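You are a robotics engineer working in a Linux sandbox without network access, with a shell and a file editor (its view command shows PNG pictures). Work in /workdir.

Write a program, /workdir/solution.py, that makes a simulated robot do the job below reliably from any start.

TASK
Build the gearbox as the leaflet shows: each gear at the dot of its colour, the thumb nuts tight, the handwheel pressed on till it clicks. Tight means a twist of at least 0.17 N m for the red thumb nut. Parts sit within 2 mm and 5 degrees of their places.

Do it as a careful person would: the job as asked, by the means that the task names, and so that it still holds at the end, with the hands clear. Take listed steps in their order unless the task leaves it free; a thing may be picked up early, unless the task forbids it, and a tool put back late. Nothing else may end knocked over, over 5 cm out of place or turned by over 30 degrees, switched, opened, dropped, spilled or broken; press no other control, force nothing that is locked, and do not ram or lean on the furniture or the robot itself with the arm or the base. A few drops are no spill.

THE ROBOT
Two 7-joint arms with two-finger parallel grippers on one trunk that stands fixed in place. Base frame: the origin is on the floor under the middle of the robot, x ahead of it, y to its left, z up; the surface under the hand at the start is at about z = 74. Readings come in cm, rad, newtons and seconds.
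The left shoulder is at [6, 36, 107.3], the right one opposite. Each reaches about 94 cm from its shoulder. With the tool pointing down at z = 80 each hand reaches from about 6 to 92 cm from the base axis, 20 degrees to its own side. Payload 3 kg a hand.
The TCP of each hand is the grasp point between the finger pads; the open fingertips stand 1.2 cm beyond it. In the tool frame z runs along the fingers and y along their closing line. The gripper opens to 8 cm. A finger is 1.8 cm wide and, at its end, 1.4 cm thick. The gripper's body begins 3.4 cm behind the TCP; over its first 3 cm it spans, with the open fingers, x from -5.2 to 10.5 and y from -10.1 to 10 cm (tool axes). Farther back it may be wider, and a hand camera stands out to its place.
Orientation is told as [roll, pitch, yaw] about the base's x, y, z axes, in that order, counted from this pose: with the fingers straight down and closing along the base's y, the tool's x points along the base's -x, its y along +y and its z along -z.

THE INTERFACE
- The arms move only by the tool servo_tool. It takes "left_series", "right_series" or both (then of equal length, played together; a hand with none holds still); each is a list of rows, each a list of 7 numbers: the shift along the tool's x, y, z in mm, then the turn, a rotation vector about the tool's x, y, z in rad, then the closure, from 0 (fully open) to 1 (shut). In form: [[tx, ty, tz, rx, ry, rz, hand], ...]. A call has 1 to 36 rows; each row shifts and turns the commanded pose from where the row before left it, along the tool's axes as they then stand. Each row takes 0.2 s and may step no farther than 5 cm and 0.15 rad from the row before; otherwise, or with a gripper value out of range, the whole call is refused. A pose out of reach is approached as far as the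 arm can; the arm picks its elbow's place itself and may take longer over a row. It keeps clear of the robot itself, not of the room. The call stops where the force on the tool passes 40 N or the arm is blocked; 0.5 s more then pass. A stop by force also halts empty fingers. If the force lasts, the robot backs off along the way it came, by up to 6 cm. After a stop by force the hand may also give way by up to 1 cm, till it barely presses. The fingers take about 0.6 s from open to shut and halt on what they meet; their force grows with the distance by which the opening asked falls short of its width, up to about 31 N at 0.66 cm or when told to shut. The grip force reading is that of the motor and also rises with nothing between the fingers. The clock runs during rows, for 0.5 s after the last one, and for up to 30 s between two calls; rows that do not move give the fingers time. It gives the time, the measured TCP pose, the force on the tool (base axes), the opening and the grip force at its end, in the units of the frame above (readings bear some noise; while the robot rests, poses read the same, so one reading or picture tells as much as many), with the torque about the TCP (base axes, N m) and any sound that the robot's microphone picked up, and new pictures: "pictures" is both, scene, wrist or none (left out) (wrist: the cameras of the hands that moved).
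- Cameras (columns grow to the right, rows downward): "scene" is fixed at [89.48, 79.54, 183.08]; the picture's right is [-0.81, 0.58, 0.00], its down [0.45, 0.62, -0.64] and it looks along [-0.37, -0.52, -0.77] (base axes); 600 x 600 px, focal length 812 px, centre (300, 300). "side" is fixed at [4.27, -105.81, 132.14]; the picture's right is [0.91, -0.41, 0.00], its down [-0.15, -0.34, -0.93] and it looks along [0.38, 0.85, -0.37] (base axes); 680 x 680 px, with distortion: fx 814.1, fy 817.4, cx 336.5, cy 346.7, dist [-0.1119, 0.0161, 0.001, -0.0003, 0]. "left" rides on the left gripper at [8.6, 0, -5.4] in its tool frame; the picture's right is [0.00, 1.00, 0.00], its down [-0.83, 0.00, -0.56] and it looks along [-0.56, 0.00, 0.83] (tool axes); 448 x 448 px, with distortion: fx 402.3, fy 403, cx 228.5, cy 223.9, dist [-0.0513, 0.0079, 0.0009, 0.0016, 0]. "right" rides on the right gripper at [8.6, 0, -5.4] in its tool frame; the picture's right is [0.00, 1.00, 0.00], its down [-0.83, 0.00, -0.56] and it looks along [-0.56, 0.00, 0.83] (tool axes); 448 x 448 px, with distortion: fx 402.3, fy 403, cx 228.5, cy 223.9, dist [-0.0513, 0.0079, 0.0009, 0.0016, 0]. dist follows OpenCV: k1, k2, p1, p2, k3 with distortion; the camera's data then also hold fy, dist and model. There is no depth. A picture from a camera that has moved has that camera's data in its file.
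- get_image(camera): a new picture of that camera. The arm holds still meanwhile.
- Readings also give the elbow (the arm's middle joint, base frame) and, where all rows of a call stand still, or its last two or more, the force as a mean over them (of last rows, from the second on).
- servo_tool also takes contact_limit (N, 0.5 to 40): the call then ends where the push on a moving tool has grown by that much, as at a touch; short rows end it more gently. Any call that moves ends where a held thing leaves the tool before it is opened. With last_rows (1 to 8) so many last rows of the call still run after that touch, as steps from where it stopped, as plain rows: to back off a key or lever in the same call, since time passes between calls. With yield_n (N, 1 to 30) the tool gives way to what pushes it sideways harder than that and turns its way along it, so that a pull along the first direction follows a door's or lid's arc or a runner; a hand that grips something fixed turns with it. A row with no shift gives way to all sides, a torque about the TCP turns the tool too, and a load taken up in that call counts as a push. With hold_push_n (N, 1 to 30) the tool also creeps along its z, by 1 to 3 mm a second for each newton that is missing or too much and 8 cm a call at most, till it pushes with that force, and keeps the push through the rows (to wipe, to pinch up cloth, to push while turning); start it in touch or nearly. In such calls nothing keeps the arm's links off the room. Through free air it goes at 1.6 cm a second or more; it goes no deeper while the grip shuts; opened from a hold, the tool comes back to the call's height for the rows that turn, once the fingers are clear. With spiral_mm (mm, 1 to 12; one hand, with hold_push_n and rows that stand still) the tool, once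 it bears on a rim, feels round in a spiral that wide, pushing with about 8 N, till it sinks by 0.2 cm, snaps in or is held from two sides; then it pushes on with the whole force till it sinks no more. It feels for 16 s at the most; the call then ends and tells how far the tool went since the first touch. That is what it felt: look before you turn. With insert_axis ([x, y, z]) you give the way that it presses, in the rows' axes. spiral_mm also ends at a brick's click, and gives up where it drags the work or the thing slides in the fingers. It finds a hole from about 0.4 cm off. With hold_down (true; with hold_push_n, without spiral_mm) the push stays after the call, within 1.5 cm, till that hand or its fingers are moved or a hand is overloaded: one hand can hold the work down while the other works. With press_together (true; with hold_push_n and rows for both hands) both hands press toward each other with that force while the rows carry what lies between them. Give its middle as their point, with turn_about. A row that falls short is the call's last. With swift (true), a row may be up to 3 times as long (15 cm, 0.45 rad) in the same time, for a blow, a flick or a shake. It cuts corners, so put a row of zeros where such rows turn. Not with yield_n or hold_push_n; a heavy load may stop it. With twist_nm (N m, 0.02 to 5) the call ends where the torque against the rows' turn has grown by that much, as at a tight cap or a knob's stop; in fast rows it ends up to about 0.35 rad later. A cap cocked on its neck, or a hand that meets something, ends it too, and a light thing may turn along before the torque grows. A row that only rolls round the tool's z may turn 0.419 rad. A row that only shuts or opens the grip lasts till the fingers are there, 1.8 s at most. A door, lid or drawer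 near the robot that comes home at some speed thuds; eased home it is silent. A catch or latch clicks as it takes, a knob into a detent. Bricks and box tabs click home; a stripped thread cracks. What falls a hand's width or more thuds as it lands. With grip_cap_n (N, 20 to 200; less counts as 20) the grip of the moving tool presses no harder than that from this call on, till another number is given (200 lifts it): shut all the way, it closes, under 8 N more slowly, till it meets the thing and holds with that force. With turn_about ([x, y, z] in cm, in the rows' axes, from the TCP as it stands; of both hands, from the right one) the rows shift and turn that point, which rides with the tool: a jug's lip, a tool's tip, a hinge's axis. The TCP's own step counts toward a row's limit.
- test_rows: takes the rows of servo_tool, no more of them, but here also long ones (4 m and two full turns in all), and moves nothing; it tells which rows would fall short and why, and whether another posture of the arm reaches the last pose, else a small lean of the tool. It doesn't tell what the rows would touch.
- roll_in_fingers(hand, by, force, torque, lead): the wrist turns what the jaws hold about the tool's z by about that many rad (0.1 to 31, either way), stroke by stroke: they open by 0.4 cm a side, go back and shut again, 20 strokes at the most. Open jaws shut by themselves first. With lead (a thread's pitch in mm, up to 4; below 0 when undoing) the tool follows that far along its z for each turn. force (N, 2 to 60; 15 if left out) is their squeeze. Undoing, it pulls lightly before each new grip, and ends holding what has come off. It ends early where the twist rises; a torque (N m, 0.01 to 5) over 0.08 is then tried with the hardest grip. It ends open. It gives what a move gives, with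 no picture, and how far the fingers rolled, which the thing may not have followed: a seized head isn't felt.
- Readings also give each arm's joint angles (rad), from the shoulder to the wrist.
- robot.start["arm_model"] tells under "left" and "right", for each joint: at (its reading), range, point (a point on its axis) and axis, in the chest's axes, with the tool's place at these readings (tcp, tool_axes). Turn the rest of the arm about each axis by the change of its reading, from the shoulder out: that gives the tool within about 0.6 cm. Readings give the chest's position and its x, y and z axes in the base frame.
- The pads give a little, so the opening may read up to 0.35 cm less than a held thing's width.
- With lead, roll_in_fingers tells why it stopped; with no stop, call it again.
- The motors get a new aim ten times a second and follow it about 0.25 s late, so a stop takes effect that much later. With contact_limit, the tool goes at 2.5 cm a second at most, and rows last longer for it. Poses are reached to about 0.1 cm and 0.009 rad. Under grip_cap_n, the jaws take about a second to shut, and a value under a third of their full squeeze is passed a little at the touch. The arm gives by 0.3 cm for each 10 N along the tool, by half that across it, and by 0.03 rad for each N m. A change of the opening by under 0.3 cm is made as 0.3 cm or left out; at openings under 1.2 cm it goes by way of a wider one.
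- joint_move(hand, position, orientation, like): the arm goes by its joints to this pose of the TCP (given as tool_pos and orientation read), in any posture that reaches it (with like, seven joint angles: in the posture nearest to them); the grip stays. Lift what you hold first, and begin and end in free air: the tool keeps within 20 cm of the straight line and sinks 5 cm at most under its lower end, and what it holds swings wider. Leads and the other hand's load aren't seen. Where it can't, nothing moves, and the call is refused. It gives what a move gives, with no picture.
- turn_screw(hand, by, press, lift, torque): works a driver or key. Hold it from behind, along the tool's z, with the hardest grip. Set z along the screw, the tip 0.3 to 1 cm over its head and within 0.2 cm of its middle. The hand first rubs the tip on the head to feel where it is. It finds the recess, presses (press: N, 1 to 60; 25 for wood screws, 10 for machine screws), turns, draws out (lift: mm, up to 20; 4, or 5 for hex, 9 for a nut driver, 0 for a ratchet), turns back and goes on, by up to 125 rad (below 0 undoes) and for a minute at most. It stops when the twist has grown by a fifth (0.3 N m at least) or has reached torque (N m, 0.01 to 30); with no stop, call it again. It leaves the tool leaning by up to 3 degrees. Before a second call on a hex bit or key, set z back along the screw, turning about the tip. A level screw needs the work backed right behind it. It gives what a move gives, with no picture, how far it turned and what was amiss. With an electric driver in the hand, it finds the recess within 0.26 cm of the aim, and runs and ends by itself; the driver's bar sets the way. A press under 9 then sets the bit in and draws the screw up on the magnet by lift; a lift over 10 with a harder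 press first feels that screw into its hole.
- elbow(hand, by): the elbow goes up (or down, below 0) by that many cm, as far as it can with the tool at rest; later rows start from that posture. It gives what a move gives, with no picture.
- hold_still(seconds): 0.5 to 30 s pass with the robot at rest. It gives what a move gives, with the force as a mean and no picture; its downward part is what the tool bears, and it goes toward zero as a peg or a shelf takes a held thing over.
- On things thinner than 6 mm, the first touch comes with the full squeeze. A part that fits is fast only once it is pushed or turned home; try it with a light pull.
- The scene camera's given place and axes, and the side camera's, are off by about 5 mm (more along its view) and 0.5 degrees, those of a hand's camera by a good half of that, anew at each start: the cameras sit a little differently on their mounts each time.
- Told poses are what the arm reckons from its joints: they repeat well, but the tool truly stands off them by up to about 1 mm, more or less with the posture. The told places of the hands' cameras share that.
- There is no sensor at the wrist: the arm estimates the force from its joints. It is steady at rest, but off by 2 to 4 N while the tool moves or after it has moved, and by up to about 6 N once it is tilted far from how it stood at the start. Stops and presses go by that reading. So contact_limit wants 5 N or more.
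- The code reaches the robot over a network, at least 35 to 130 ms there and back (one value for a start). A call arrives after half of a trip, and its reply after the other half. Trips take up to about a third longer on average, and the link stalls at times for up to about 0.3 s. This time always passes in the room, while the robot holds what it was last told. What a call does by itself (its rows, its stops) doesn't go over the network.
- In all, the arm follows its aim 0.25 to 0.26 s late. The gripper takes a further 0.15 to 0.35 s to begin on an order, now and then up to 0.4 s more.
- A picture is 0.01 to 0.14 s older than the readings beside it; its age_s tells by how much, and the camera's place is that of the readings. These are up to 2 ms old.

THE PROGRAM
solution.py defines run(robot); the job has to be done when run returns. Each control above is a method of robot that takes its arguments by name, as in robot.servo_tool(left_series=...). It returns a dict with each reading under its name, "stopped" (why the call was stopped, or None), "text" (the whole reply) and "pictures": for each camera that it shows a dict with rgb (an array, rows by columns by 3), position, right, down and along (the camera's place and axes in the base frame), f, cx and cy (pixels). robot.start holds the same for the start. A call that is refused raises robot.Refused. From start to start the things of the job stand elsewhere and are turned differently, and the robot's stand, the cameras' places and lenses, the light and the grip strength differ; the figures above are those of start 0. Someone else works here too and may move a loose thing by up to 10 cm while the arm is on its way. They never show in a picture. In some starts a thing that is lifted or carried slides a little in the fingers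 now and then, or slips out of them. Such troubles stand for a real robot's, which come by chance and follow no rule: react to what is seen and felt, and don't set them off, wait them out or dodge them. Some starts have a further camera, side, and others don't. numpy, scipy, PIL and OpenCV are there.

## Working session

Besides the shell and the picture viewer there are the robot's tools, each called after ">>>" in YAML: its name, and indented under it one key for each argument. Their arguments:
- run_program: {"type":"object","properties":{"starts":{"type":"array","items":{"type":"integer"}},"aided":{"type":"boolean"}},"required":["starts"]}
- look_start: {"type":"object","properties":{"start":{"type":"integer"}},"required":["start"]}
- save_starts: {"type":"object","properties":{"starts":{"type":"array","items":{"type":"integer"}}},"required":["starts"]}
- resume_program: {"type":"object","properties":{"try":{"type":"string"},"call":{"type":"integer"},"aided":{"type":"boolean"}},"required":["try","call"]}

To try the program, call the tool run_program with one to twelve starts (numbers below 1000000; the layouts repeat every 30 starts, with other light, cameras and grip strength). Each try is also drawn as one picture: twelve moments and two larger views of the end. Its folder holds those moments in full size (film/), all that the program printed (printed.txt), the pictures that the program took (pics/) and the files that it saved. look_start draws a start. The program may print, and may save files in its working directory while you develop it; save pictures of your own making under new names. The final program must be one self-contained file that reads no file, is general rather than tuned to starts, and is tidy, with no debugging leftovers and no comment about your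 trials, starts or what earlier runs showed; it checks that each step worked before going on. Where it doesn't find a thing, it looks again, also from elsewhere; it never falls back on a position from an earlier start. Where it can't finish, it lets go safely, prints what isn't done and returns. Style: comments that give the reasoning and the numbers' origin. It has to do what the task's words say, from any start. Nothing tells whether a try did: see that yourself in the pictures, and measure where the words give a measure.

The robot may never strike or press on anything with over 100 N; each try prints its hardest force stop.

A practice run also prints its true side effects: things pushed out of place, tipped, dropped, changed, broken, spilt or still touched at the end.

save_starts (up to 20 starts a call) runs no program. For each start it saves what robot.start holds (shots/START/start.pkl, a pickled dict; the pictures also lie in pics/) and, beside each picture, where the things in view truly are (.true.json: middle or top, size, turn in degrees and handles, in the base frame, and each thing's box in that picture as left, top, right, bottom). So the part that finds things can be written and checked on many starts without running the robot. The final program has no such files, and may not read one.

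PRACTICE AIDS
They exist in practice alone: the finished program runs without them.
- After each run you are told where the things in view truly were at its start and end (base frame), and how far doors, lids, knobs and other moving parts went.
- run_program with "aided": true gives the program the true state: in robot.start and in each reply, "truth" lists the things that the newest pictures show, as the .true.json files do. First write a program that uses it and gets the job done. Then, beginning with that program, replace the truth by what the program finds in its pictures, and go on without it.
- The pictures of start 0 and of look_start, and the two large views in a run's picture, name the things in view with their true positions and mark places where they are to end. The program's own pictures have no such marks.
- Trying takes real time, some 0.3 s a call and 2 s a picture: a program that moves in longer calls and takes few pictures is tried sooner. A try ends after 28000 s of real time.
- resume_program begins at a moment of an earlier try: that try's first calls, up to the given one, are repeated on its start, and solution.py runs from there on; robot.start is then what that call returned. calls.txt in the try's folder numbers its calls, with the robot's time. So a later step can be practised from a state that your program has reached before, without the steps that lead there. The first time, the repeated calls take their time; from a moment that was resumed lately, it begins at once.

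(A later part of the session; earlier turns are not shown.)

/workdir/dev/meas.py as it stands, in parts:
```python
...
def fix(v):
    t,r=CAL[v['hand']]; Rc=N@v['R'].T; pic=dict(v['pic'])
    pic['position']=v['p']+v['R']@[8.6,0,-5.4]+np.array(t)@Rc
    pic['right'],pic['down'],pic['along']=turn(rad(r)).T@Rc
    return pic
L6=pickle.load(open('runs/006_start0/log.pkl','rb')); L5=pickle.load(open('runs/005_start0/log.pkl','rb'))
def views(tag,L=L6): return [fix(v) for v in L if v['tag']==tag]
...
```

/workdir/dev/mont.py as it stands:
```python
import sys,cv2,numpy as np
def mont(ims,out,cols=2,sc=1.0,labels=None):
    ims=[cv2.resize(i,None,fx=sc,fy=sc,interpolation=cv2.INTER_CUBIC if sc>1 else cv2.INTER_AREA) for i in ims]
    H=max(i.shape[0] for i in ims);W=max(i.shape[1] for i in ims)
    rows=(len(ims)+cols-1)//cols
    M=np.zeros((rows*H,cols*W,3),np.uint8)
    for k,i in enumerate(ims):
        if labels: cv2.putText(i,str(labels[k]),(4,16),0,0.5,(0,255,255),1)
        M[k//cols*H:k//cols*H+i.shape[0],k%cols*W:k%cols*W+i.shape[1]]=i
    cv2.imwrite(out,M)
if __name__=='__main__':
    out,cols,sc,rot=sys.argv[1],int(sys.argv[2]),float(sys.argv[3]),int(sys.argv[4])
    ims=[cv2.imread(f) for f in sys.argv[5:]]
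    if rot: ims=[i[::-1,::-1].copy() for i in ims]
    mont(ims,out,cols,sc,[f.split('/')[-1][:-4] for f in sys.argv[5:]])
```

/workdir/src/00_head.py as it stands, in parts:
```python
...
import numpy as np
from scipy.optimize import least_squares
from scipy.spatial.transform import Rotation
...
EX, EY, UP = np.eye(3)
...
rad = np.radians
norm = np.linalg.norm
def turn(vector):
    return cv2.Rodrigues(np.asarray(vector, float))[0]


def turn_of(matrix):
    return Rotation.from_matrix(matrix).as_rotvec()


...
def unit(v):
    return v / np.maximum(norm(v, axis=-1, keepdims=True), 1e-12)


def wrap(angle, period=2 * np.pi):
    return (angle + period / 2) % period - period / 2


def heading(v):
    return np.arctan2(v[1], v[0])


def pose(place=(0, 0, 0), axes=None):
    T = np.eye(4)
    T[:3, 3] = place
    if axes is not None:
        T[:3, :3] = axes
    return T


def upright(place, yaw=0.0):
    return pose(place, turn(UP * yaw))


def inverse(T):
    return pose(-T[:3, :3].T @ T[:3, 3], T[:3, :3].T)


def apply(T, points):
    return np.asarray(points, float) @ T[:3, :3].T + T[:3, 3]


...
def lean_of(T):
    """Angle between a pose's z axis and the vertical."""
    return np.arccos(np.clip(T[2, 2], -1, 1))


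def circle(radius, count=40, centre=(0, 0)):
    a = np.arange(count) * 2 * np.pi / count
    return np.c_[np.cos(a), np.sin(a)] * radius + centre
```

View /workdir/v/a.png

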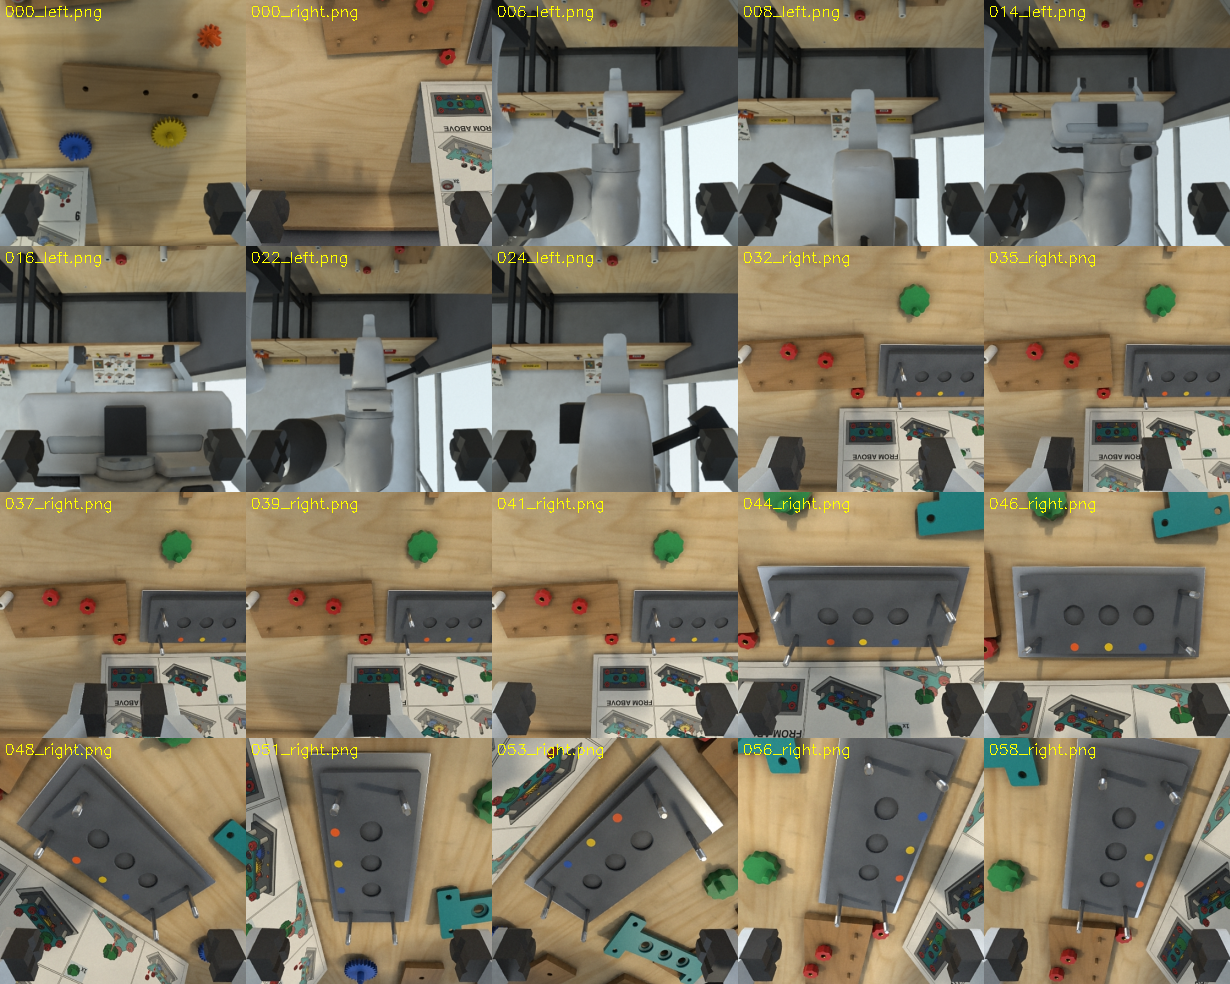

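```bash
cd /workdir; python - <<'E'
import cv2,glob,sys,numpy as np
sys.path.insert(0,'dev')
from mont import mont
ims=[]
for n,(x0,x1) in (('041',(0,140)),('041',(308,448)),('032',(30,170)),('032',(290,430)),('035',(80,220)),('037',(110,250))):
    im=cv2.imread(f'runs/004_start0/pics/{n}_right.png')[320:448,x0:x1]
    ims.append((255*(im/255.)**0.55).astype(np.uint8))
mont(ims,'v/a.png',3,3)
E
```

```text
(no output)
```

View /workdir/v/a.png

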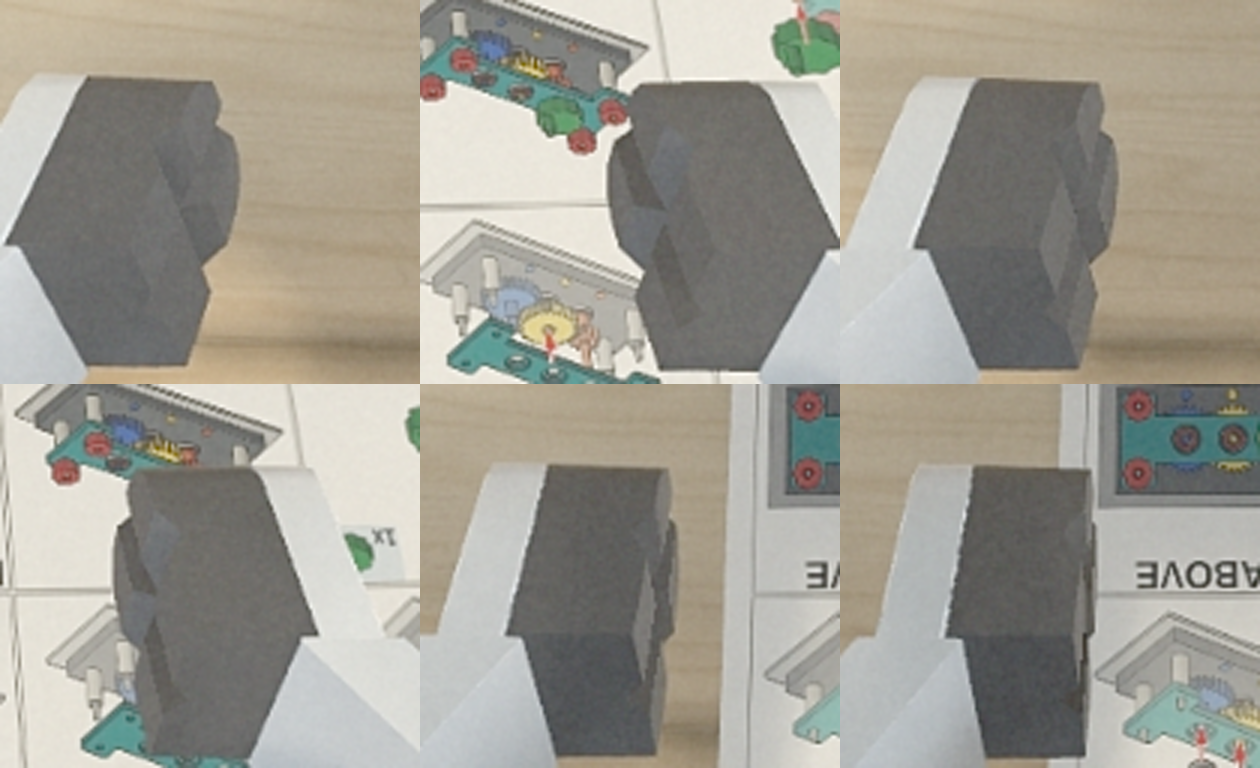

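```bash
cd /workdir; cat > src/20_view.py <<'E'

# ---------------------------------------------------------------- pictures

# Colours are told apart in the plane (log R/G, log B/G), which shade hardly changes.
# Each camera's cast is taken out by moving the bench's wood to WOOD; greys then lie at 0.
WOOD = np.array([0.15, -0.28])
PAINTS = {  # hue from, hue to (degrees in that plane), least strength
    "red": (-20, 25, 0.45), "blue": (100, 155, 0.33), "teal": (160, 196, 0.33),
    "green": (198, 245, 0.33), "yellow": (255, 288, 0.80), "orange": (296, 338, 0.80)}
FINE = 3  # silhouettes are drawn this many times finer than the pixels


def chroma_of(rgb):
    soft = np.log(cv2.GaussianBlur(rgb.astype(np.float32), (0, 0), 0.7) + 8)
    return soft[..., [0, 2]] - soft[..., 1:2]


def sample(image, pixels):
    """Bilinear values at a two-dimensional array of pixel positions."""
    return cv2.remap(image, pixels.astype(np.float32), None, cv2.INTER_LINEAR)


class Eye:
    """A hand camera: its pose in the tool's frame and the colour it sees the bench in."""

    def __init__(self, picture, tool):
        axes = np.array([picture[name] for name in ("right", "down", "along")]).T
        self.mount = inverse(tool) @ pose(picture["position"], turn(turn_of(axes)))
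        self.wood = WOOD


class View:
    """One picture, with the tool's pose and the jaws' opening at that moment."""

    def __init__(self, eye, picture, tool, opening):
        self.eye, self.tool, self.opening = eye, tool, opening
        self.rgb = np.asarray(picture["rgb"])
        self.focal = np.array([picture["f"], picture.get("fy", picture["f"])])
        self.centre = np.array([picture["cx"], picture["cy"]])
        self.lens = np.array(picture.get("dist", np.zeros(5)), float)
        self.size = np.array(self.rgb.shape[1::-1])
        self.masks = {}

    @property
    def camera(self):
        return self.tool @ self.eye.mount

    def bend(self, local):
        """Pixels of points given in the camera's own frame."""
        flat = local[..., :2] / np.maximum(local[..., 2:], 0.5)
        x, y = np.moveaxis(np.clip(flat, -8, 8), -1, 0)
        k1, k2, p1, p2, k3 = self.lens
        r = np.minimum(x * x + y * y, 1.0)  # the lens model only holds within the picture
        gain = 1 + r * (k1 + r * (k2 + r * k3))
        return np.stack([x * gain + 2 * p1 * x * y + p2 * (r + 2 * x * x),
                         y * gain + 2 * p2 * x * y + p1 * (r + 2 * y * y)],
                        -1) * self.focal + self.centre

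    def project(self, points):
        return self.bend(apply(inverse(self.camera), points))

    def ray(self, pixel):
        flat = (np.asarray(pixel, float) - self.centre) / self.focal
        straight = cv2.undistortPoints(flat.reshape(1, 1, 2), np.eye(3), self.lens)
        return self.camera[:3, :3] @ unit(np.r_[straight.ravel(), 1])

    def hit(self, pixel, height):
        """Where a pixel's ray meets a level plane."""
        origin, ray = self.camera[:3, 3], self.ray(pixel)
        return origin + ray * (height - origin[2]) / min(ray[2], -0.02)

    @cached_property
    def clear(self):
        """1 where the picture shows the room: off the border and the fingers."""
        free = np.zeros(self.rgb.shape[:2], np.uint8)
        free[3:-3, 3:-3] = 1
        for low, high in finger_boxes(self.opening):
            corners = np.array(list(product(*zip(low - 0.08, high + 0.08))))
            pixels = self.project(apply(self.tool, corners)).astype(np.int32)
            cv2.fillConvexPoly(free, cv2.convexHull(pixels), 0)
        return free

    def sees(self, pixels):
        return sample(self.clear, np.reshape(pixels, (-1, 1, 2))).ravel() > 0

    def mask(self, colour):
        """How surely each pixel has that colour, from 0 to 1."""
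        if colour not in self.masks:
            a, b = np.moveaxis(chroma_of(self.rgb) - self.eye.wood + WOOD, -1, 0)
            toward_wood = (a * WOOD[0] + b * WOOD[1]) / (WOOD @ WOOD)  # grey 0, bench 1
            if colour in PAINTS:
                first, last, least = PAINTS[colour]
                hue = (np.degrees(np.arctan2(b, a)) - first) % 360
                sure = (hue < last - first) * (0.5 + (np.hypot(a, b) - least) / 0.2)
            else:
                plain = np.hypot(a - toward_wood * WOOD[0], b - toward_wood * WOOD[1]) < 0.16
                low, high = {"grey": (-1.0, 0.55), "bench": (0.55, 1.3), "rack": (1.3, 2.6)}[colour]
                sure = plain * (0.5 + np.minimum(toward_wood - low, high - toward_wood) / 0.3)
            self.masks[colour] = np.clip(sure, 0, 1).astype(np.float32)
        return self.masks[colour]

    def silhouette(self, prisms, T):
        """Draws prisms at pose T. Gives the fine canvas and its corner pixel, or None."""
        to_camera = inverse(self.camera) @ T
        drawn = [[self.bend(apply(to_camera, ring)) for ring in prism] for prism in prisms]
        every = np.concatenate([ring.reshape(-1, 2) for prism in drawn for ring in prism])
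        corner = np.maximum(np.floor(every.min(0)) - 2, 0)
        extent = np.minimum(every.max(0) + 3, self.size) - corner
        if extent.min() < 3:
            return None
        canvas = np.zeros((extent[::-1] * FINE).astype(int), np.uint8)
        for prism in drawn:
            rings = [np.round((ring - corner) * FINE * 16).astype(np.int32) for ring in prism]
            for end in range(len(rings[0])):
                cv2.fillPoly(canvas, [ring[end] for ring in rings], 1, shift=4)
            for ring in rings if len(rings[0]) == 2 else ():
                beside = np.roll(ring, 1, axis=1)
                for wall in np.stack([ring[0], ring[1], beside[1], beside[0]], 1):
                    cv2.fillConvexPoly(canvas, wall, 1, shift=4)
        return canvas, corner

    def outline(self, shape, T, colour):
        """The visible silhouette: pixels, outward normals and the part's points there."""
        drawing = self.silhouette(shape.prisms[colour], T)
        pixels, normals = [np.zeros((0, 2))], [np.zeros((0, 2))]
        if drawing:
            contours = cv2.findContours(drawing[0], cv2.RETR_LIST, cv2.CHAIN_APPROX_NONE)[0]
            step = max(2 * FINE, sum(map(len, contours)) // 300)
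            for line in (c[:, 0] for c in contours if len(c) > 6 * FINE):
                along = (np.roll(line, -4, 0) - np.roll(line, 4, 0))[::step]
                pixels.append(line[::step] / FINE + drawing[1])
                normals.append(unit(np.c_[-along[:, 1], along[:, 0]].astype(float)))
        pixels, normals = np.concatenate(pixels), np.concatenate(normals)
        if len(pixels):
            shown = self.sees(pixels + 2 * normals) & self.sees(pixels - 2 * normals)
            pixels, normals = pixels[shown], normals[shown]
        own = shape.points[colour]
        return pixels, normals, own[cKDTree(self.project(apply(T, own))).query(pixels)[1]]

    def edges(self, colour, pixels, normals, reach):
        """How far out along each normal the colour ends (px), and whether it does."""
        steps = np.arange(-reach - 2, reach + 2) + 0.5
        profile = sample(self.mask(colour), pixels[:, None] + steps[:, None] * normals[:, None])
        pairs = (profile[:, 1:] + profile[:, :-1]) / 2
        drop, offsets = pairs[:, :-2] - pairs[:, 2:], np.arange(-reach, reach + 1.0)
        best = np.argmax(drop - 0.3 * np.abs(offsets) / reach, 1)
        found, offset = drop[np.arange(len(best)), best] > 0.45, offsets[best]
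        # To a fraction of a pixel: where the two sides' colours are mixed half and half.
        # Mere darkening of the outer colour counts little, as shadows lie along edges.
        steps = offset[:, None] + np.linspace(-2.25, 2.25, 10)
        strip = sample(self.rgb, pixels[:, None] + steps[..., None] * normals[:, None]) * 1.0
        inner, outer = strip[:, :2].mean(1), strip[:, -2:].mean(1)
        change = inner - outer
        gauge = change - 0.85 * unit(outer) * np.sum(change * unit(outer), 1, keepdims=True)
        share = np.einsum("nsc,nc->ns", strip - outer[:, None], gauge)
        share /= np.maximum(np.sum(change * gauge, 1, keepdims=True), 1.0)
        return offset - 2.5 + 0.5 * np.clip(share, 0, 1).sum(1), found


# ---------------------------------------------------------------- fitting shapes to pictures

def nudged(T, step, pivot):
    """T shifted by step[:3] and turned by step[3:] about one of its points (base axes)."""
    centre = apply(T, pivot)
    return pose(centre + step[:3], turn(step[3:])) @ pose(-centre) @ T


def fit(shape, T, views, spread, reaches=(12, 8, 5, 3, 2, 2), mount_spread=None):
    """Moves pose T till the shape's outline lies on the colour edges of all the views.

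    spread tells how far T may be off in each of its six ways. Edges are sought ever
    nearer (reaches, px), so that hidden stretches drop out. With mount_spread the
    camera's place on the hand is fitted as well.
    """
    eye = views[0].eye
    first_mount = eye.mount
    scale = np.r_[spread, np.zeros(6) if mount_spread is None else mount_spread]
    x = np.zeros(12)  # the change so far, in units of scale

    def state(x):
        step = x * scale
        return nudged(T, step[:6], shape.middle), first_mount @ pose(step[6:9], turn(step[9:]))

    for reach in reaches:
        now = state(x)
        trials = [state(x + 1e-3 * way) for way in np.eye(12)[scale > 0]]
        slopes, misses = [], []
        for view, colour in product(views, shape.prisms):
            pixels, normals, own = view.outline(shape, now[0], colour)
            if len(pixels) < 4:
                continue
            offset, found = view.edges(colour, pixels, normals, reach)
            spots = np.array([view.bend(apply(inverse(view.tool @ mount) @ part, own))
                              for part, mount in [now] + trials])
            slopes.append(np.sum((spots[1:] - spots[0]) * normals, -1).T[found] / 1e-3)
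            misses.append(offset[found])
        if not slopes:
            break
        slopes, misses = np.concatenate(slopes), np.concatenate(misses)
        step = np.zeros(len(trials))
        for _ in range(4):  # Tukey's weights; neighbouring points share their errors
            off = (misses - slopes @ step) / (reach + 1.0)
            weight = np.clip(1 - off ** 2, 0, 1) ** 2 / (0.5 * reach) ** 2
            step = np.linalg.solve(slopes.T @ (slopes * weight[:, None]) + np.eye(len(step)),
                                   slopes.T @ (misses * weight) - x[scale > 0])
        x[scale > 0] += step
        eye.mount = state(x)[1]
    return state(x)[0]


def match(shape, T, views, slack=1.0):
    """The share of the outline in view that has a colour edge within about slack px."""
    marks = [np.zeros(0)]
    for view, colour in product(views, shape.prisms):
        pixels, normals, _ = view.outline(shape, T, colour)
        if len(pixels) >= 4:
            offset, found = view.edges(colour, pixels, normals, int(2 * slack + 1))
            marks.append(found * np.exp(-0.5 * (offset / slack) ** 2))
    marks = np.concatenate(marks)
    return marks.sum() / max(len(marks), 12)
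E
cat > src/10_shapes.py <<'E'

# ---------------------------------------------------------------- the things of the job

def toothed(count, profile):
    """A ring that repeats a profile of (share of the pitch, radius) pairs."""
    share, radius = np.tile(np.array(profile, float), (count, 1)).T
    a = (np.repeat(np.arange(count), len(profile)) + share) * 2 * np.pi / count
    return np.c_[np.cos(a), np.sin(a)] * radius[:, None]


def lobed(count, outer, inner):
    share = np.arange(6) / 6
    return toothed(count, np.c_[share, inner + (outer - inner) * (1 + np.cos(2 * np.pi * share)) / 2])


def polygon(*corners):
    """A ring through the corners, in steps short enough to follow the lens's bending."""
    pairs = zip(np.array(corners, float), np.roll(corners, -1, 0))
    return np.concatenate([np.linspace(a, b, int(norm(b - a) / 0.6) + 1, endpoint=False)
                           for a, b in pairs])


def rectangle(length, width, x=0.0):
    return polygon(*[(x + a * length / 2, b * width / 2) for a, b in ((1, 1), (-1, 1), (-1, -1), (1, -1))])


class Shape:
    """Prisms along a thing's own z axis: (colour, from z, to z, outline, holes...)."""

    def __init__(self, *prisms):
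        self.prisms, self.points = {}, {}
        for colour, low, high, *rings in prisms:
            ends = sorted({low, high})
            self.prisms.setdefault(colour, []).append(
                [np.array([np.c_[ring, np.full(len(ring), z)] for z in ends]) for ring in rings])
            levels = np.linspace(low, high, int((high - low) / 0.5 + 1.99))
            self.points.setdefault(colour, []).extend(
                np.c_[ring, np.full(len(ring), z)] for ring in rings for z in levels)
        self.points = {colour: np.concatenate(p) for colour, p in self.points.items()}
        self.cloud = np.concatenate(list(self.points.values()))
        self.middle = UP * (self.cloud[:, 2].min() + self.cloud[:, 2].max()) / 2


def finger_boxes(opening):
    """Both fingers in the tool's frame, each a pad and a stem that slants outward."""
    for near, far, wide, top, bottom in ((0, 1.4, 0.9, -0.7, 1.2), (0.7, 2.0, 1.0, -1.7, -0.6),
                                         (1.2, 2.7, 1.05, -3.4, -1.7)):
        for side in (1, -1):
            a, b = sorted(side * (opening / 2 + d) for d in (near, far))
            yield np.array([-wide, a, top]), np.array([wide, b, bottom])
E
sed -i 's/^from scipy.optimize import least_squares/from scipy.spatial import cKDTree/' src/00_head.py
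cat > dev/D.py <<'E'
# dataset helpers: exec this
import sys,pickle,glob,time,json; sys.path.insert(0,'dev')
for _f in sorted(glob.glob('src/*.py')): exec(compile(open(_f).read(),_f,'exec'))
from mont import mont
np.set_printoptions(precision=3,suppress=True,linewidth=170)
NOM=pose([8.6,0,-5.4],np.array([[0,1,0],[-0.8274,0,-0.5616],[-0.5616,0,0.8274]]).T)
def load(path):
    L=pickle.load(open(path+'/log.pkl','rb')); eyes={}; V=[]; T=None
    for v in L:
        if v['tag']=='truth': T=v['T']; continue
        tool=pose(v['p'],v['R'])
        if v['hand'] not in eyes: eyes[v['hand']]=Eye(v['pic'],tool); eyes[v['hand']].mount=NOM.copy()
        w=View(eyes[v['hand']],v['pic'],tool,v['w']); w.tag=v['tag']; w.hand=v['hand']; V.append(w)
    for h,e in eyes.items():
        c=np.concatenate([chroma_of(w.rgb)[:330:4,::4].reshape(-1,2) for w in V if w.hand==h and w.tag!='cal'])
        c=c[norm(c-WOOD,axis=1)<0.2]; e.wood=np.median(c,0)
    return V,eyes,T
def overlay(view,items,crop=None,sc=3,pad=14):
    P=[view.outline(s,T,c)[0] for s,T in items for c in s.prisms]; P=np.concatenate(P)
    if crop is None and len(P): crop=np.r_[np.maximum(P.min(0)-pad,0),np.minimum(P.max(0)+pad,448)].astype(int)
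    if crop is None: crop=(0,0,448,448)
    x0,y0,x1,y1=crop; im=view.rgb[y0:y1,x0:x1,::-1]
    if sc>10: sc=sc/max(im.shape[:2])
    im=cv2.resize(im,None,fx=sc,fy=sc,interpolation=cv2.INTER_CUBIC)
    for p in P: cv2.circle(im,tuple(np.round(((p-[x0,y0]+0.5)*sc-0.5)*16).astype(int)),12,(255,0,255),-1,cv2.LINE_AA,4)
    return im
def plane(view,T,ra,rb,s=80,grid=0.5,gain=1.2):
    A,B=np.meshgrid(np.arange(ra[0],ra[1],1/s),np.arange(rb[1],rb[0],-1/s))
    uv=view.project(apply(T,np.stack([A,B,0*A],-1))).astype(np.float32)
    im=cv2.remap(view.rgb[:,:,::-1],uv[...,0],uv[...,1],cv2.INTER_CUBIC); im=np.clip(im*gain,0,255).astype(np.uint8)
    if grid:
        for x in np.arange(np.ceil(ra[0]/grid)*grid,ra[1],grid):
            for y in np.arange(np.ceil(rb[0]/grid)*grid,rb[1],grid):
                u,v=int(round((x-ra[0])*s)),int(round((rb[1]-y)*s)); whole=abs(x-round(x))+abs(y-round(y))<1e-6
                cv2.drawMarker(im,(u,v),(255,255,0) if whole else (0,0,0),cv2.MARKER_CROSS,7 if whole else 3)
                if whole and abs(x-np.ceil(ra[0]))<1e-6: cv2.putText(im,'%g'%y,(2,v-3),0,0.4,(255,255,255))
                if whole and abs(y-np.ceil(rb[0]))<1e-6: cv2.putText(im,'%g'%x,(u+2,im.shape[0]-4),0,0.4,(255,255,255))
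    return im
def side(view,c,ra,rb,**k):
    d=unit((np.array(c)-view.camera[:3,3])*[1,1,0]); a=np.cross(d,UP); return plane(view,pose(c,np.c_[a,UP,np.cross(a,UP)]),ra,rb,**k)
def resid(shape,T,views,reach=2):
    out=[]
    for v,c in product(views,shape.prisms):
        p,n,_=v.outline(shape,T,c)
        if len(p)>=4:
            o,f=v.edges(c,p,n,reach); out.append(o[f])
    o=np.concatenate(out); return np.round([np.median(o),1.48*np.median(abs(o-np.median(o)))],2)
E
cat > dev/t.py <<'E'
exec(open('dev/D.py').read())
V,eyes,_=load('runs/006_start0')
DOTS=Shape(*[(c,1.9,1.9,circle(0.48,24,(x,3.6))) for c,x in (('blue',-3.85),('yellow',0),('orange',3.85))])
for h in eyes:
    W=[v for v in V if v.hand==h and v.tag=='cal']; t=time.time()
    T=fit(DOTS,upright([62.8,5.8,74],rad(-90)),W,[1,1,1,0.01,0.01,0.1],reaches=(16,12,8,5,3,2,2),mount_spread=[.3,.3,.3,.01,.01,.01])
    d=inverse(NOM)@eyes[h].mount
    print(h,eyes[h].wood,T[:3,3],np.degrees(turn_of(T[:3,:3])),d[:3,3],np.degrees(turn_of(d[:3,:3])),match(DOTS,T,W),resid(DOTS,T,W),time.time()-t)
mont([overlay(v,[(DOTS,T)],sc=300) for v in W[:12]],'v/a.png',4)
E
python dev/t.py
```

```text
right [ 0.151 -0.31 ] [62.659  5.834 74.198] [ -2.099   2.172 -89.736] [ 0.037 -0.264 -0.311] [-0.146  0.345 -0.249] 0.8509371150702917 [-0.46  0.35] 1.6651582717895508
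left [ 0.111 -0.29 ] [62.649  5.828 74.073] [ -1.595   1.751 -89.701] [ 0.075  0.03  -0.364] [-0.194  0.373  0.386] 0.8355211360762598 [-0.5   0.38] 1.6661796569824219
```

```bash
cd /workdir; cat >> dev/D.py <<'E'
DOTS=Shape(*[(c,1.9,1.9,circle(0.45,24,(x,3.6))) for c,x in (('blue',-3.85),('yellow',0),('orange',3.85))])
def calib(V,eyes,T0):
    out={}
    for h in eyes:
        W=[v for v in V if v.hand==h and v.tag=='cal']
        if W: out[h]=fit(DOTS,T0,W,[1,1,1,0,0,0.1],reaches=(16,12,8,5,3,2,2),mount_spread=[.3,.3,.3,.01,.01,.01])
    return out
def tune(make,par,jobs,spread,step=0.04,rounds=3,slack=0.7):
    """jobs: list of [T,views]"""
    def score(par,refit=False):
        s=make(**par); tot=0
        for j in jobs:
            T=fit(s,j[0],j[1],spread,reaches=(3,2,2) if refit else (2,))
            if refit: j[0]=T
            tot+=match(s,T,j[1],slack)
        return tot/len(jobs)
    for r in range(rounds):
        best=score(par,True)
        for k in par:
            for sg in (1,-1):
                moved=False
                while True:
                    p=dict(par); p[k]=round(p[k]+sg*step,3); s=score(p)
                    if s>best+1e-4: best,par,moved=s,p,True
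                    else: break
                if moved: break
        step/=2; print(round(best,3),par)
    return par
E
cat > dev/t.py <<'E'
exec(open('dev/D.py').read())
V,eyes,_=load('runs/006_start0'); B=calib(V,eyes,upright([62.8,5.8,74],rad(-90))); print(B)
V5,e5,_=load('runs/005_start0')
for h in e5: e5[h].mount=eyes[h].mount
def plate(waist=1.9,bar=6.4,hole=0.7,sh=0.33,L=9.2,W=3.8,th=0.7):
    q=[(bar,waist),(bar,W),(L,W)]; half=[(-x,y) for x,y in q[::-1]]+q
    return Shape(('teal',0,th,polygon(*(half+[(-x,-y) for x,y in half])),*[circle(hole,24,(x,0)) for x in (-3.85,0,3.85)],*[circle(sh,16,(x,y)) for x in (-7.8,7.8) for y in (-2.7,2.7)]))
W=[v for v in V if v.tag=='plate']
T=pose([44.5,12.9,74.95],turn(UP*rad(11))@turn(EY*rad(7)))
T=fit(plate(),T,W,[1,1,1,.2,.2,.2],reaches=(20,12,8,5,3,2,2)); print(T,match(plate(),T,W))
j=[[T,W]]
par=tune(plate,dict(waist=1.9,bar=6.4,hole=0.7,sh=0.33,L=9.2,W=3.8,th=0.7),j,[1,1,1,.2,.2,.2])
T=j[0][0]
mont([plane(W[0],T@pose([0,0,0.7]),(0,10),(-4.2,4.2),s=64),plane(W[3],T@pose([0,0,0.7]),(-10,0),(-4.2,4.2),s=64),overlay(W[1],[(plate(**par),T)],sc=640),overlay(W[4],[(plate(**par),T)],sc=640)],'v/a.png',2)
E
python dev/t.py
```

```text
{'right': array([[ 0.004,  1.   ,  0.   , 62.744],
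       [-1.   ,  0.004,  0.   ,  5.831],
       [ 0.   ,  0.   ,  1.   , 74.048],
       [ 0.   ,  0.   ,  0.   ,  1.   ]]), 'left': array([[ 0.004,  1.   ,  0.   , 62.717],
       [-1.   ,  0.004,  0.   ,  5.833],
       [ 0.   ,  0.   ,  1.   , 73.946],
       [ 0.   ,  0.   ,  0.   ,  1.   ]])}Traceback (most recent call last):
  File "/workdir/dev/t.py", line 3, in <module>
    V5,e5,_=load('runs/005_start0')
            ~~~~^^^^^^^^^^^^^^^^^^^
  File "<string>", line 15, in load
ValueError: need at least one array to concatenate
```

View /workdir/v/a.png

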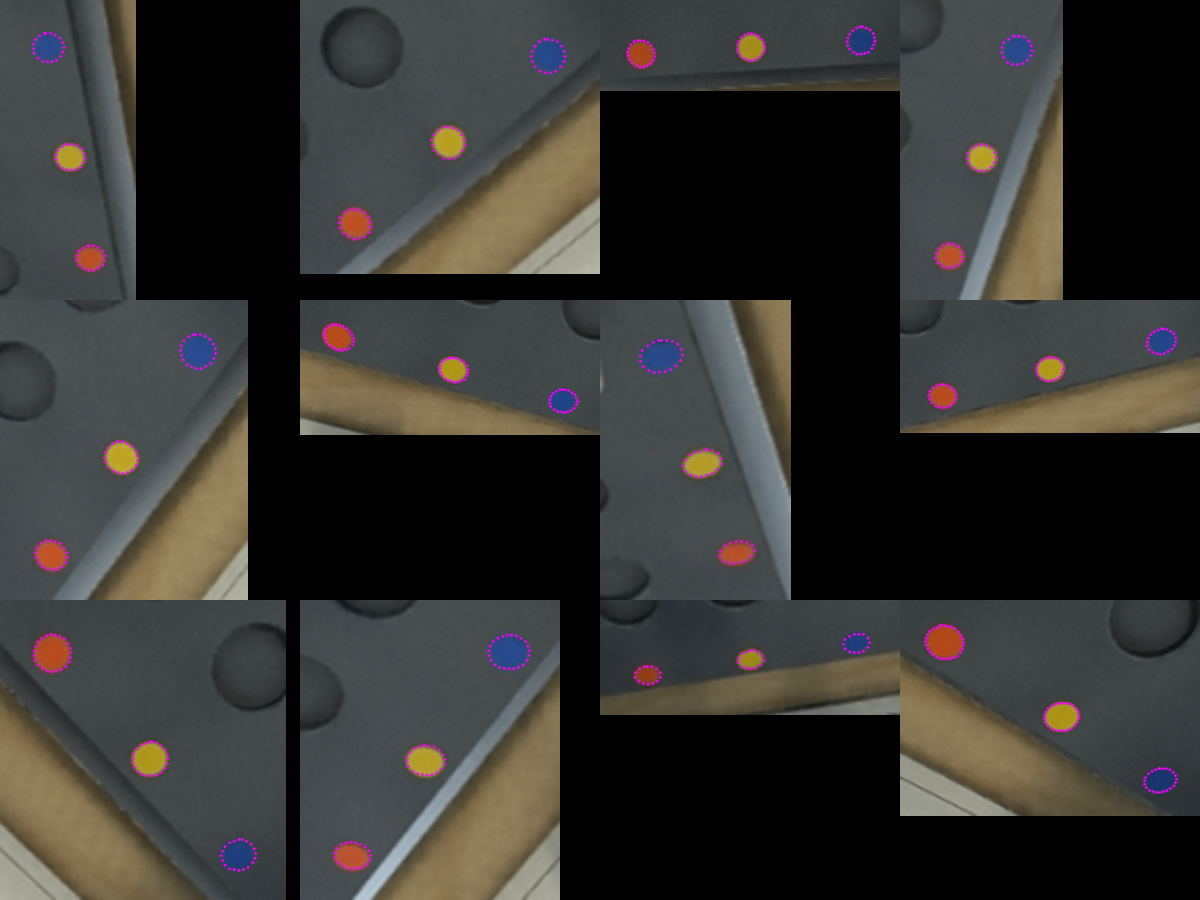

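```bash
cd /workdir; sed -i "s/for w in V if w.hand==h and w.tag!='cal'\])/for w in V if w.hand==h])/" dev/D.py
python dev/t.py | tail -9
```

```text
       [ 0.   ,  0.   ,  1.   , 73.943],
       [ 0.   ,  0.   ,  0.   ,  1.   ]])}
[[ 0.981 -0.189  0.051 44.506]
 [ 0.196  0.953 -0.231 13.065]
 [-0.005  0.236  0.972 74.952]
 [ 0.     0.     0.     1.   ]] 0.7044526420262623
0.676 {'waist': 1.86, 'bar': 6.44, 'hole': 0.7, 'sh': 0.41, 'L': 9.2, 'W': 3.76, 'th': 0.7}
0.685 {'waist': 1.86, 'bar': 6.48, 'hole': 0.7, 'sh': 0.41, 'L': 9.18, 'W': 3.76, 'th': 0.7}
0.687 {'waist': 1.86, 'bar': 6.48, 'hole': 0.71, 'sh': 0.41, 'L': 9.19, 'W': 3.76, 'th': 0.7}
```

View /workdir/v/a.png

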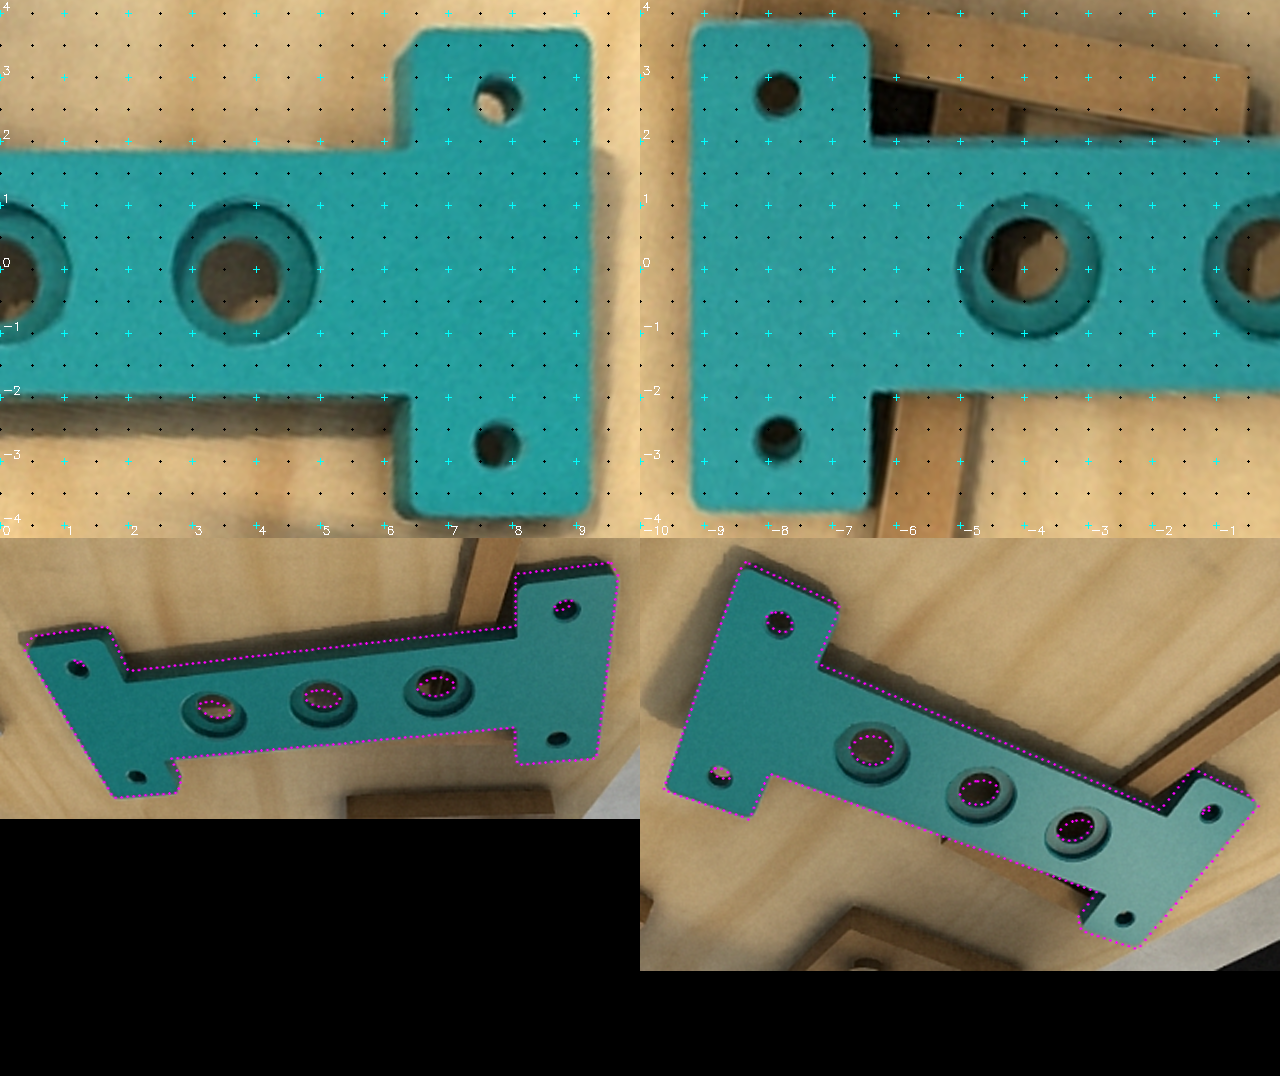

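```bash
cd /workdir; cat > dev/t.py <<'E'
exec(open('dev/D.py').read())
V,eyes,_=load('runs/006_start0'); B=calib(V,eyes,upright([62.8,5.8,74],rad(-90)))
pickle.dump({h:e.mount for h,e in eyes.items()},open('v/mount0.pkl','wb'))
def plate(waist=1.9,bar=6.4,hole=0.68,sh=0.36,L=9.2,W=3.8,th=0.7,fl=0.3,c=0.22):
    q=[(bar,waist),(bar,W-c),(bar+c,W),(L-c,W),(L,W-c)]; half=[(-x,y) for x,y in q[::-1]]+q
    o=polygon(*(half+[(-x,-y) for x,y in half])); S=[circle(sh,16,(x,y)) for x in (-7.8,7.8) for y in (-2.7,2.7)]
    return Shape(('teal',0,fl,o,*[circle(hole,24,(x,0)) for x in (-3.85,0,3.85)],*S),('teal',fl,th,o,*[circle(1.12,24,(x,0)) for x in (-3.85,0,3.85)],*S))
W=[v for v in V if v.tag=='plate']
T=pose([44.5,12.9,74.95],turn(UP*rad(11))@turn(EX*rad(14)))
s=plate()
T=fit(s,T,W,[1,1,1,.2,.2,.2],reaches=(20,12,8,5,3,2,2)); print(apply(T,[0,0,.35]),match(s,T,W),resid(s,T,W))
for v in W[:3]:
    p,n,own=v.outline(s,T,'teal'); o,f=v.edges('teal',p,n,3)
    for z,name in ((0,'low'),(0.7,'top')):
        k=(abs(own[:,2]-z)<0.01)&(abs(own[:,0])<6)&(abs(own[:,1])>1.8)
        st=np.arange(-4,4.1,1); pr=sample(v.rgb,p[k][:,None]+st[:,None]*n[k][:,None])
        print(name,k.sum(),f[k].mean().round(2),np.median(o[k]).round(2)); print(pr.mean(0).T.round(0)); print(sample(v.mask('teal'),p[k][:,None]+st[:,None]*n[k][:,None]).mean(0))
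E
python dev/t.py
```

```text
[44.522 12.98  75.296] 0.7804300579911565 [-0.33  0.68]
low 37 1.0 -0.52
[[ 41.  48.  54.  48.  59.  58.  57.  61.  65.]
 [133. 132. 118.  86.  76.  62.  54.  55.  57.]
 [132. 130. 114.  78.  65.  50.  40.  41.  42.]]
[1.    1.    1.    0.905 0.192 0.    0.    0.    0.   ]
top 53 1.0 -0.65
[[ 41.  44.  53.  67.  78.  92. 103. 108. 114.]
 [133. 131. 128. 113.  91.  83.  85.  88.  93.]
 [132. 130. 124. 104.  74.  60.  58.  60.  62.]]
[1.    1.    0.999 0.774 0.281 0.053 0.    0.    0.   ]
low 59 1.0 0.01
[[24. 23. 23. 26. 33. 40. 45. 48. 51.]
 [53. 51. 49. 47. 44. 42. 42. 42. 45.]
 [48. 46. 44. 41. 37. 33. 31. 31. 32.]]
[1.    1.    1.    0.81  0.175 0.002 0.    0.    0.   ]
top 56 1.0 0.22
[[ 33.  33.  35.  44.  71. 111. 130. 135. 137.]
 [114. 113. 113. 109. 109. 117. 115. 114. 115.]
 [113. 113. 111. 105.  97.  96.  88.  83.  84.]]
[1.    1.    1.    0.995 0.581 0.018 0.    0.    0.   ]
low 20 1.0 -1.4
[[27. 37. 46. 56. 55. 52. 56. 60. 63.]
 [98. 92. 79. 70. 57. 48. 50. 53. 56.]
 [99. 91. 73. 61. 46. 35. 36. 38. 40.]]
[1.    0.999 0.88  0.191 0.    0.    0.    0.    0.   ]
top 34 1.0 0.14
[[ 26.  27.  29.  39.  57.  72.  86.  93.  99.]
 [110. 108. 104.  99.  92.  79.  75.  76.  80.]
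 [110. 108. 102.  95.  82.  61.  52.  51.  53.]]
[1.    1.    0.993 0.879 0.58  0.178 0.032 0.    0.   ]
```

```bash
cd /workdir; cat >> dev/D.py <<'E'
def load0(path):
    V,e,_=load(path); M=pickle.load(open('v/mount0.pkl','rb'))
    for h in e: e[h].mount=M[h]
    return V
E
cat > dev/t.py <<'E'
exec(open('dev/D.py').read())
V=load0('runs/006_start0'); V5=load0('runs/005_start0')
ims=[]
for tag,c,z,r in (('yellow',[60.8,43.7,74],3.1,3.2),('blue',[64.6,28.2,74],1.85,3.2),('pinion',[46.1,47.1,74],3.1,3.2)):
    W=[v for v in V if v.tag==tag]
    for v in W:
        d=v.camera[:3,3]-c; print(tag,np.degrees(np.arcsin(unit(d)[2])),norm(d))
    W.sort(key=lambda v:unit(v.camera[:3,3]-c)[2])
    ims+=[side(W[0],c,(-3.2,3.2),(-0.4,6),s=64),plane(W[1],pose(np.array(c)+UP*z),(-r,r),(-r,r),s=64)]
mont(ims[0::2]+ims[1::2],'v/a.png',3)
E
python dev/t.py
```

```text
yellow 27.67638881822888 23.380211963162957
yellow 17.34364995875633 26.977234766044873
blue 27.750432447955898 23.364708213746127
blue 17.41436408522684 27.04261622698976
pinion 28.85015322384649 23.603397287489173
pinion 18.310659178164958 27.156493249492815
```

View /workdir/v/a.png

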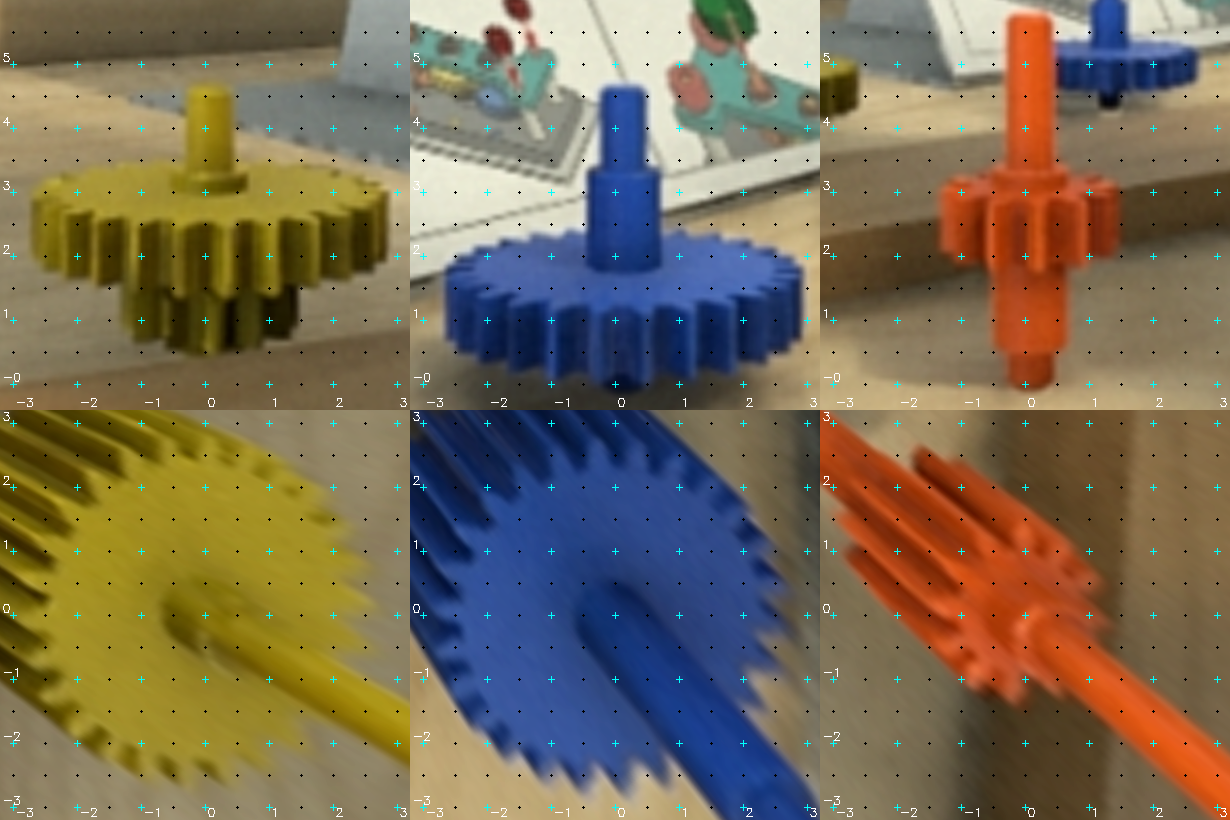

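```bash
cd /workdir; cat >> dev/D.py <<'E'
def load7(s):
    V,e,T=load(f'runs/007_start{s}'); b=[t for t in T if t['name']=='gearbox base'][0]
    best=None
    for flip in (0,180):
        T0=upright(b['centre'][:2]+[74],rad(b['yaw']+flip)); m=match(DOTS,T0,[v for v in V if v.tag=='cal'][:3],5)
        if best is None or m>best[0]: best=m,T0
    return V,e,T,calib(V,e,best[1])
def truth(T,name): return [t for t in T if t['name']==name]
E
cat > dev/t.py <<'E'
exec(open('dev/D.py').read())
data={s:load7(s) for s in (2,6,11,16)}
def teeth(n,r,d,tip,root): return toothed(n,[(-root,r-d),(-tip,r),(tip,r),(root,r-d)])
def gear(c,top,levels,j=0.37,col=0.57,z1=0.6,z2=3.3):
    return Shape((c,0,top,circle(j,20)),(c,z1,z2,circle(col,20)),*[(c,a,b,t) for a,b,t in levels])
SP=[.5,.5,.5,.05,.05,.2]
def blue(n=26,r=2.8,d=0.43,tip=0.1,root=0.28,a=0.8,b=1.85,**k): return gear('blue',4.7,[(a,b,teeth(n,r,d,tip,root))],**k)
def pin(n=12,r=1.4,d=0.43,tip=0.1,root=0.28,a=2.1,b=3.1,**k): return gear('orange',5.8,[(a,b,teeth(n,r,d,tip,root))],**k)
for name,mk,ns,N in (('blue output gear',blue,(24,25,26,27,28),26),('orange pinion',pin,(10,11,12,13),12)):
    jobs=[]
    for s,(V,e,T,B) in data.items():
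        t=truth(T,name)[0]; W=[v for v in V if v.tag==name]; out=[]
        for n in ns:
            sh=mk(n); r=[]
            for ph in range(4):
                P=fit(sh,upright(t['centre'][:2]+[t['foot_top_z'][0]],ph*np.pi/2/n),W,SP,reaches=(5,3,2,2)); r.append((match(sh,P,W),P))
            m,P=max(r,key=lambda x:x[0]); out.append(round(m,2))
            if n==N: jobs.append([P,W]); info=(P[:3,3]-(t['centre'][:2]+[t['foot_top_z'][0]]),np.degrees(lean_of(P)).round(1),np.degrees(wrap(heading(P[:,0])-rad(t['yaw']),2*np.pi/N)).round(1))
        print(name,s,out,info)
    par=tune(mk,dict(r=2.8 if N==26 else 1.4,d=0.43,tip=0.1,root=0.28,a=0.8 if N==26 else 2.1,b=1.85 if N==26 else 3.1,j=0.37,col=0.57),jobs,SP,rounds=2)
E
time python dev/t.py
```

```text
blue output gear 2 [np.float64(0.35), np.float64(0.41), np.float64(0.68), np.float64(0.52), np.float64(0.37)] (array([-0.015, -0.039,  0.122]), np.float64(2.1), np.float64(6.4))
blue output gear 6 [np.float64(0.34), np.float64(0.43), np.float64(0.67), np.float64(0.51), np.float64(0.38)] (array([0.019, 0.045, 0.165]), np.float64(2.2), np.float64(6.2))
blue output gear 11 [np.float64(0.36), np.float64(0.43), np.float64(0.68), np.float64(0.5), np.float64(0.38)] (array([-0.108,  0.092,  0.137]), np.float64(2.4), np.float64(6.8))
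blue output gear 16 [np.float64(0.38), np.float64(0.43), np.float64(0.73), np.float64(0.52), np.float64(0.38)] (array([-0.007,  0.029,  0.133]), np.float64(1.6), np.float64(6.7))
0.763 {'r': 2.76, 'd': 0.43, 'tip': 0.06, 'root': 0.32, 'a': 0.88, 'b': 1.85, 'j': 0.37, 'col': 0.57}
0.776 {'r': 2.76, 'd': 0.41, 'tip': 0.06, 'root': 0.32, 'a': 0.88, 'b': 1.85, 'j': 0.37, 'col': 0.57}Traceback (most recent call last):
  File "/workdir/dev/t.py", line 16, in <module>
    P=fit(sh,upright(t['centre'][:2]+[t['foot_top_z'][0]],ph*np.pi/2/n),W,SP,reaches=(5,3,2,2)); r.append((match(sh,P,W),P))
  File "src/20_view.py", line 175, in fit
    eye = views[0].eye
          ~~~~~^^^
IndexError: list index out of range

real	0m9.214s
user	0m8.666s
sys	0m0.766s
```

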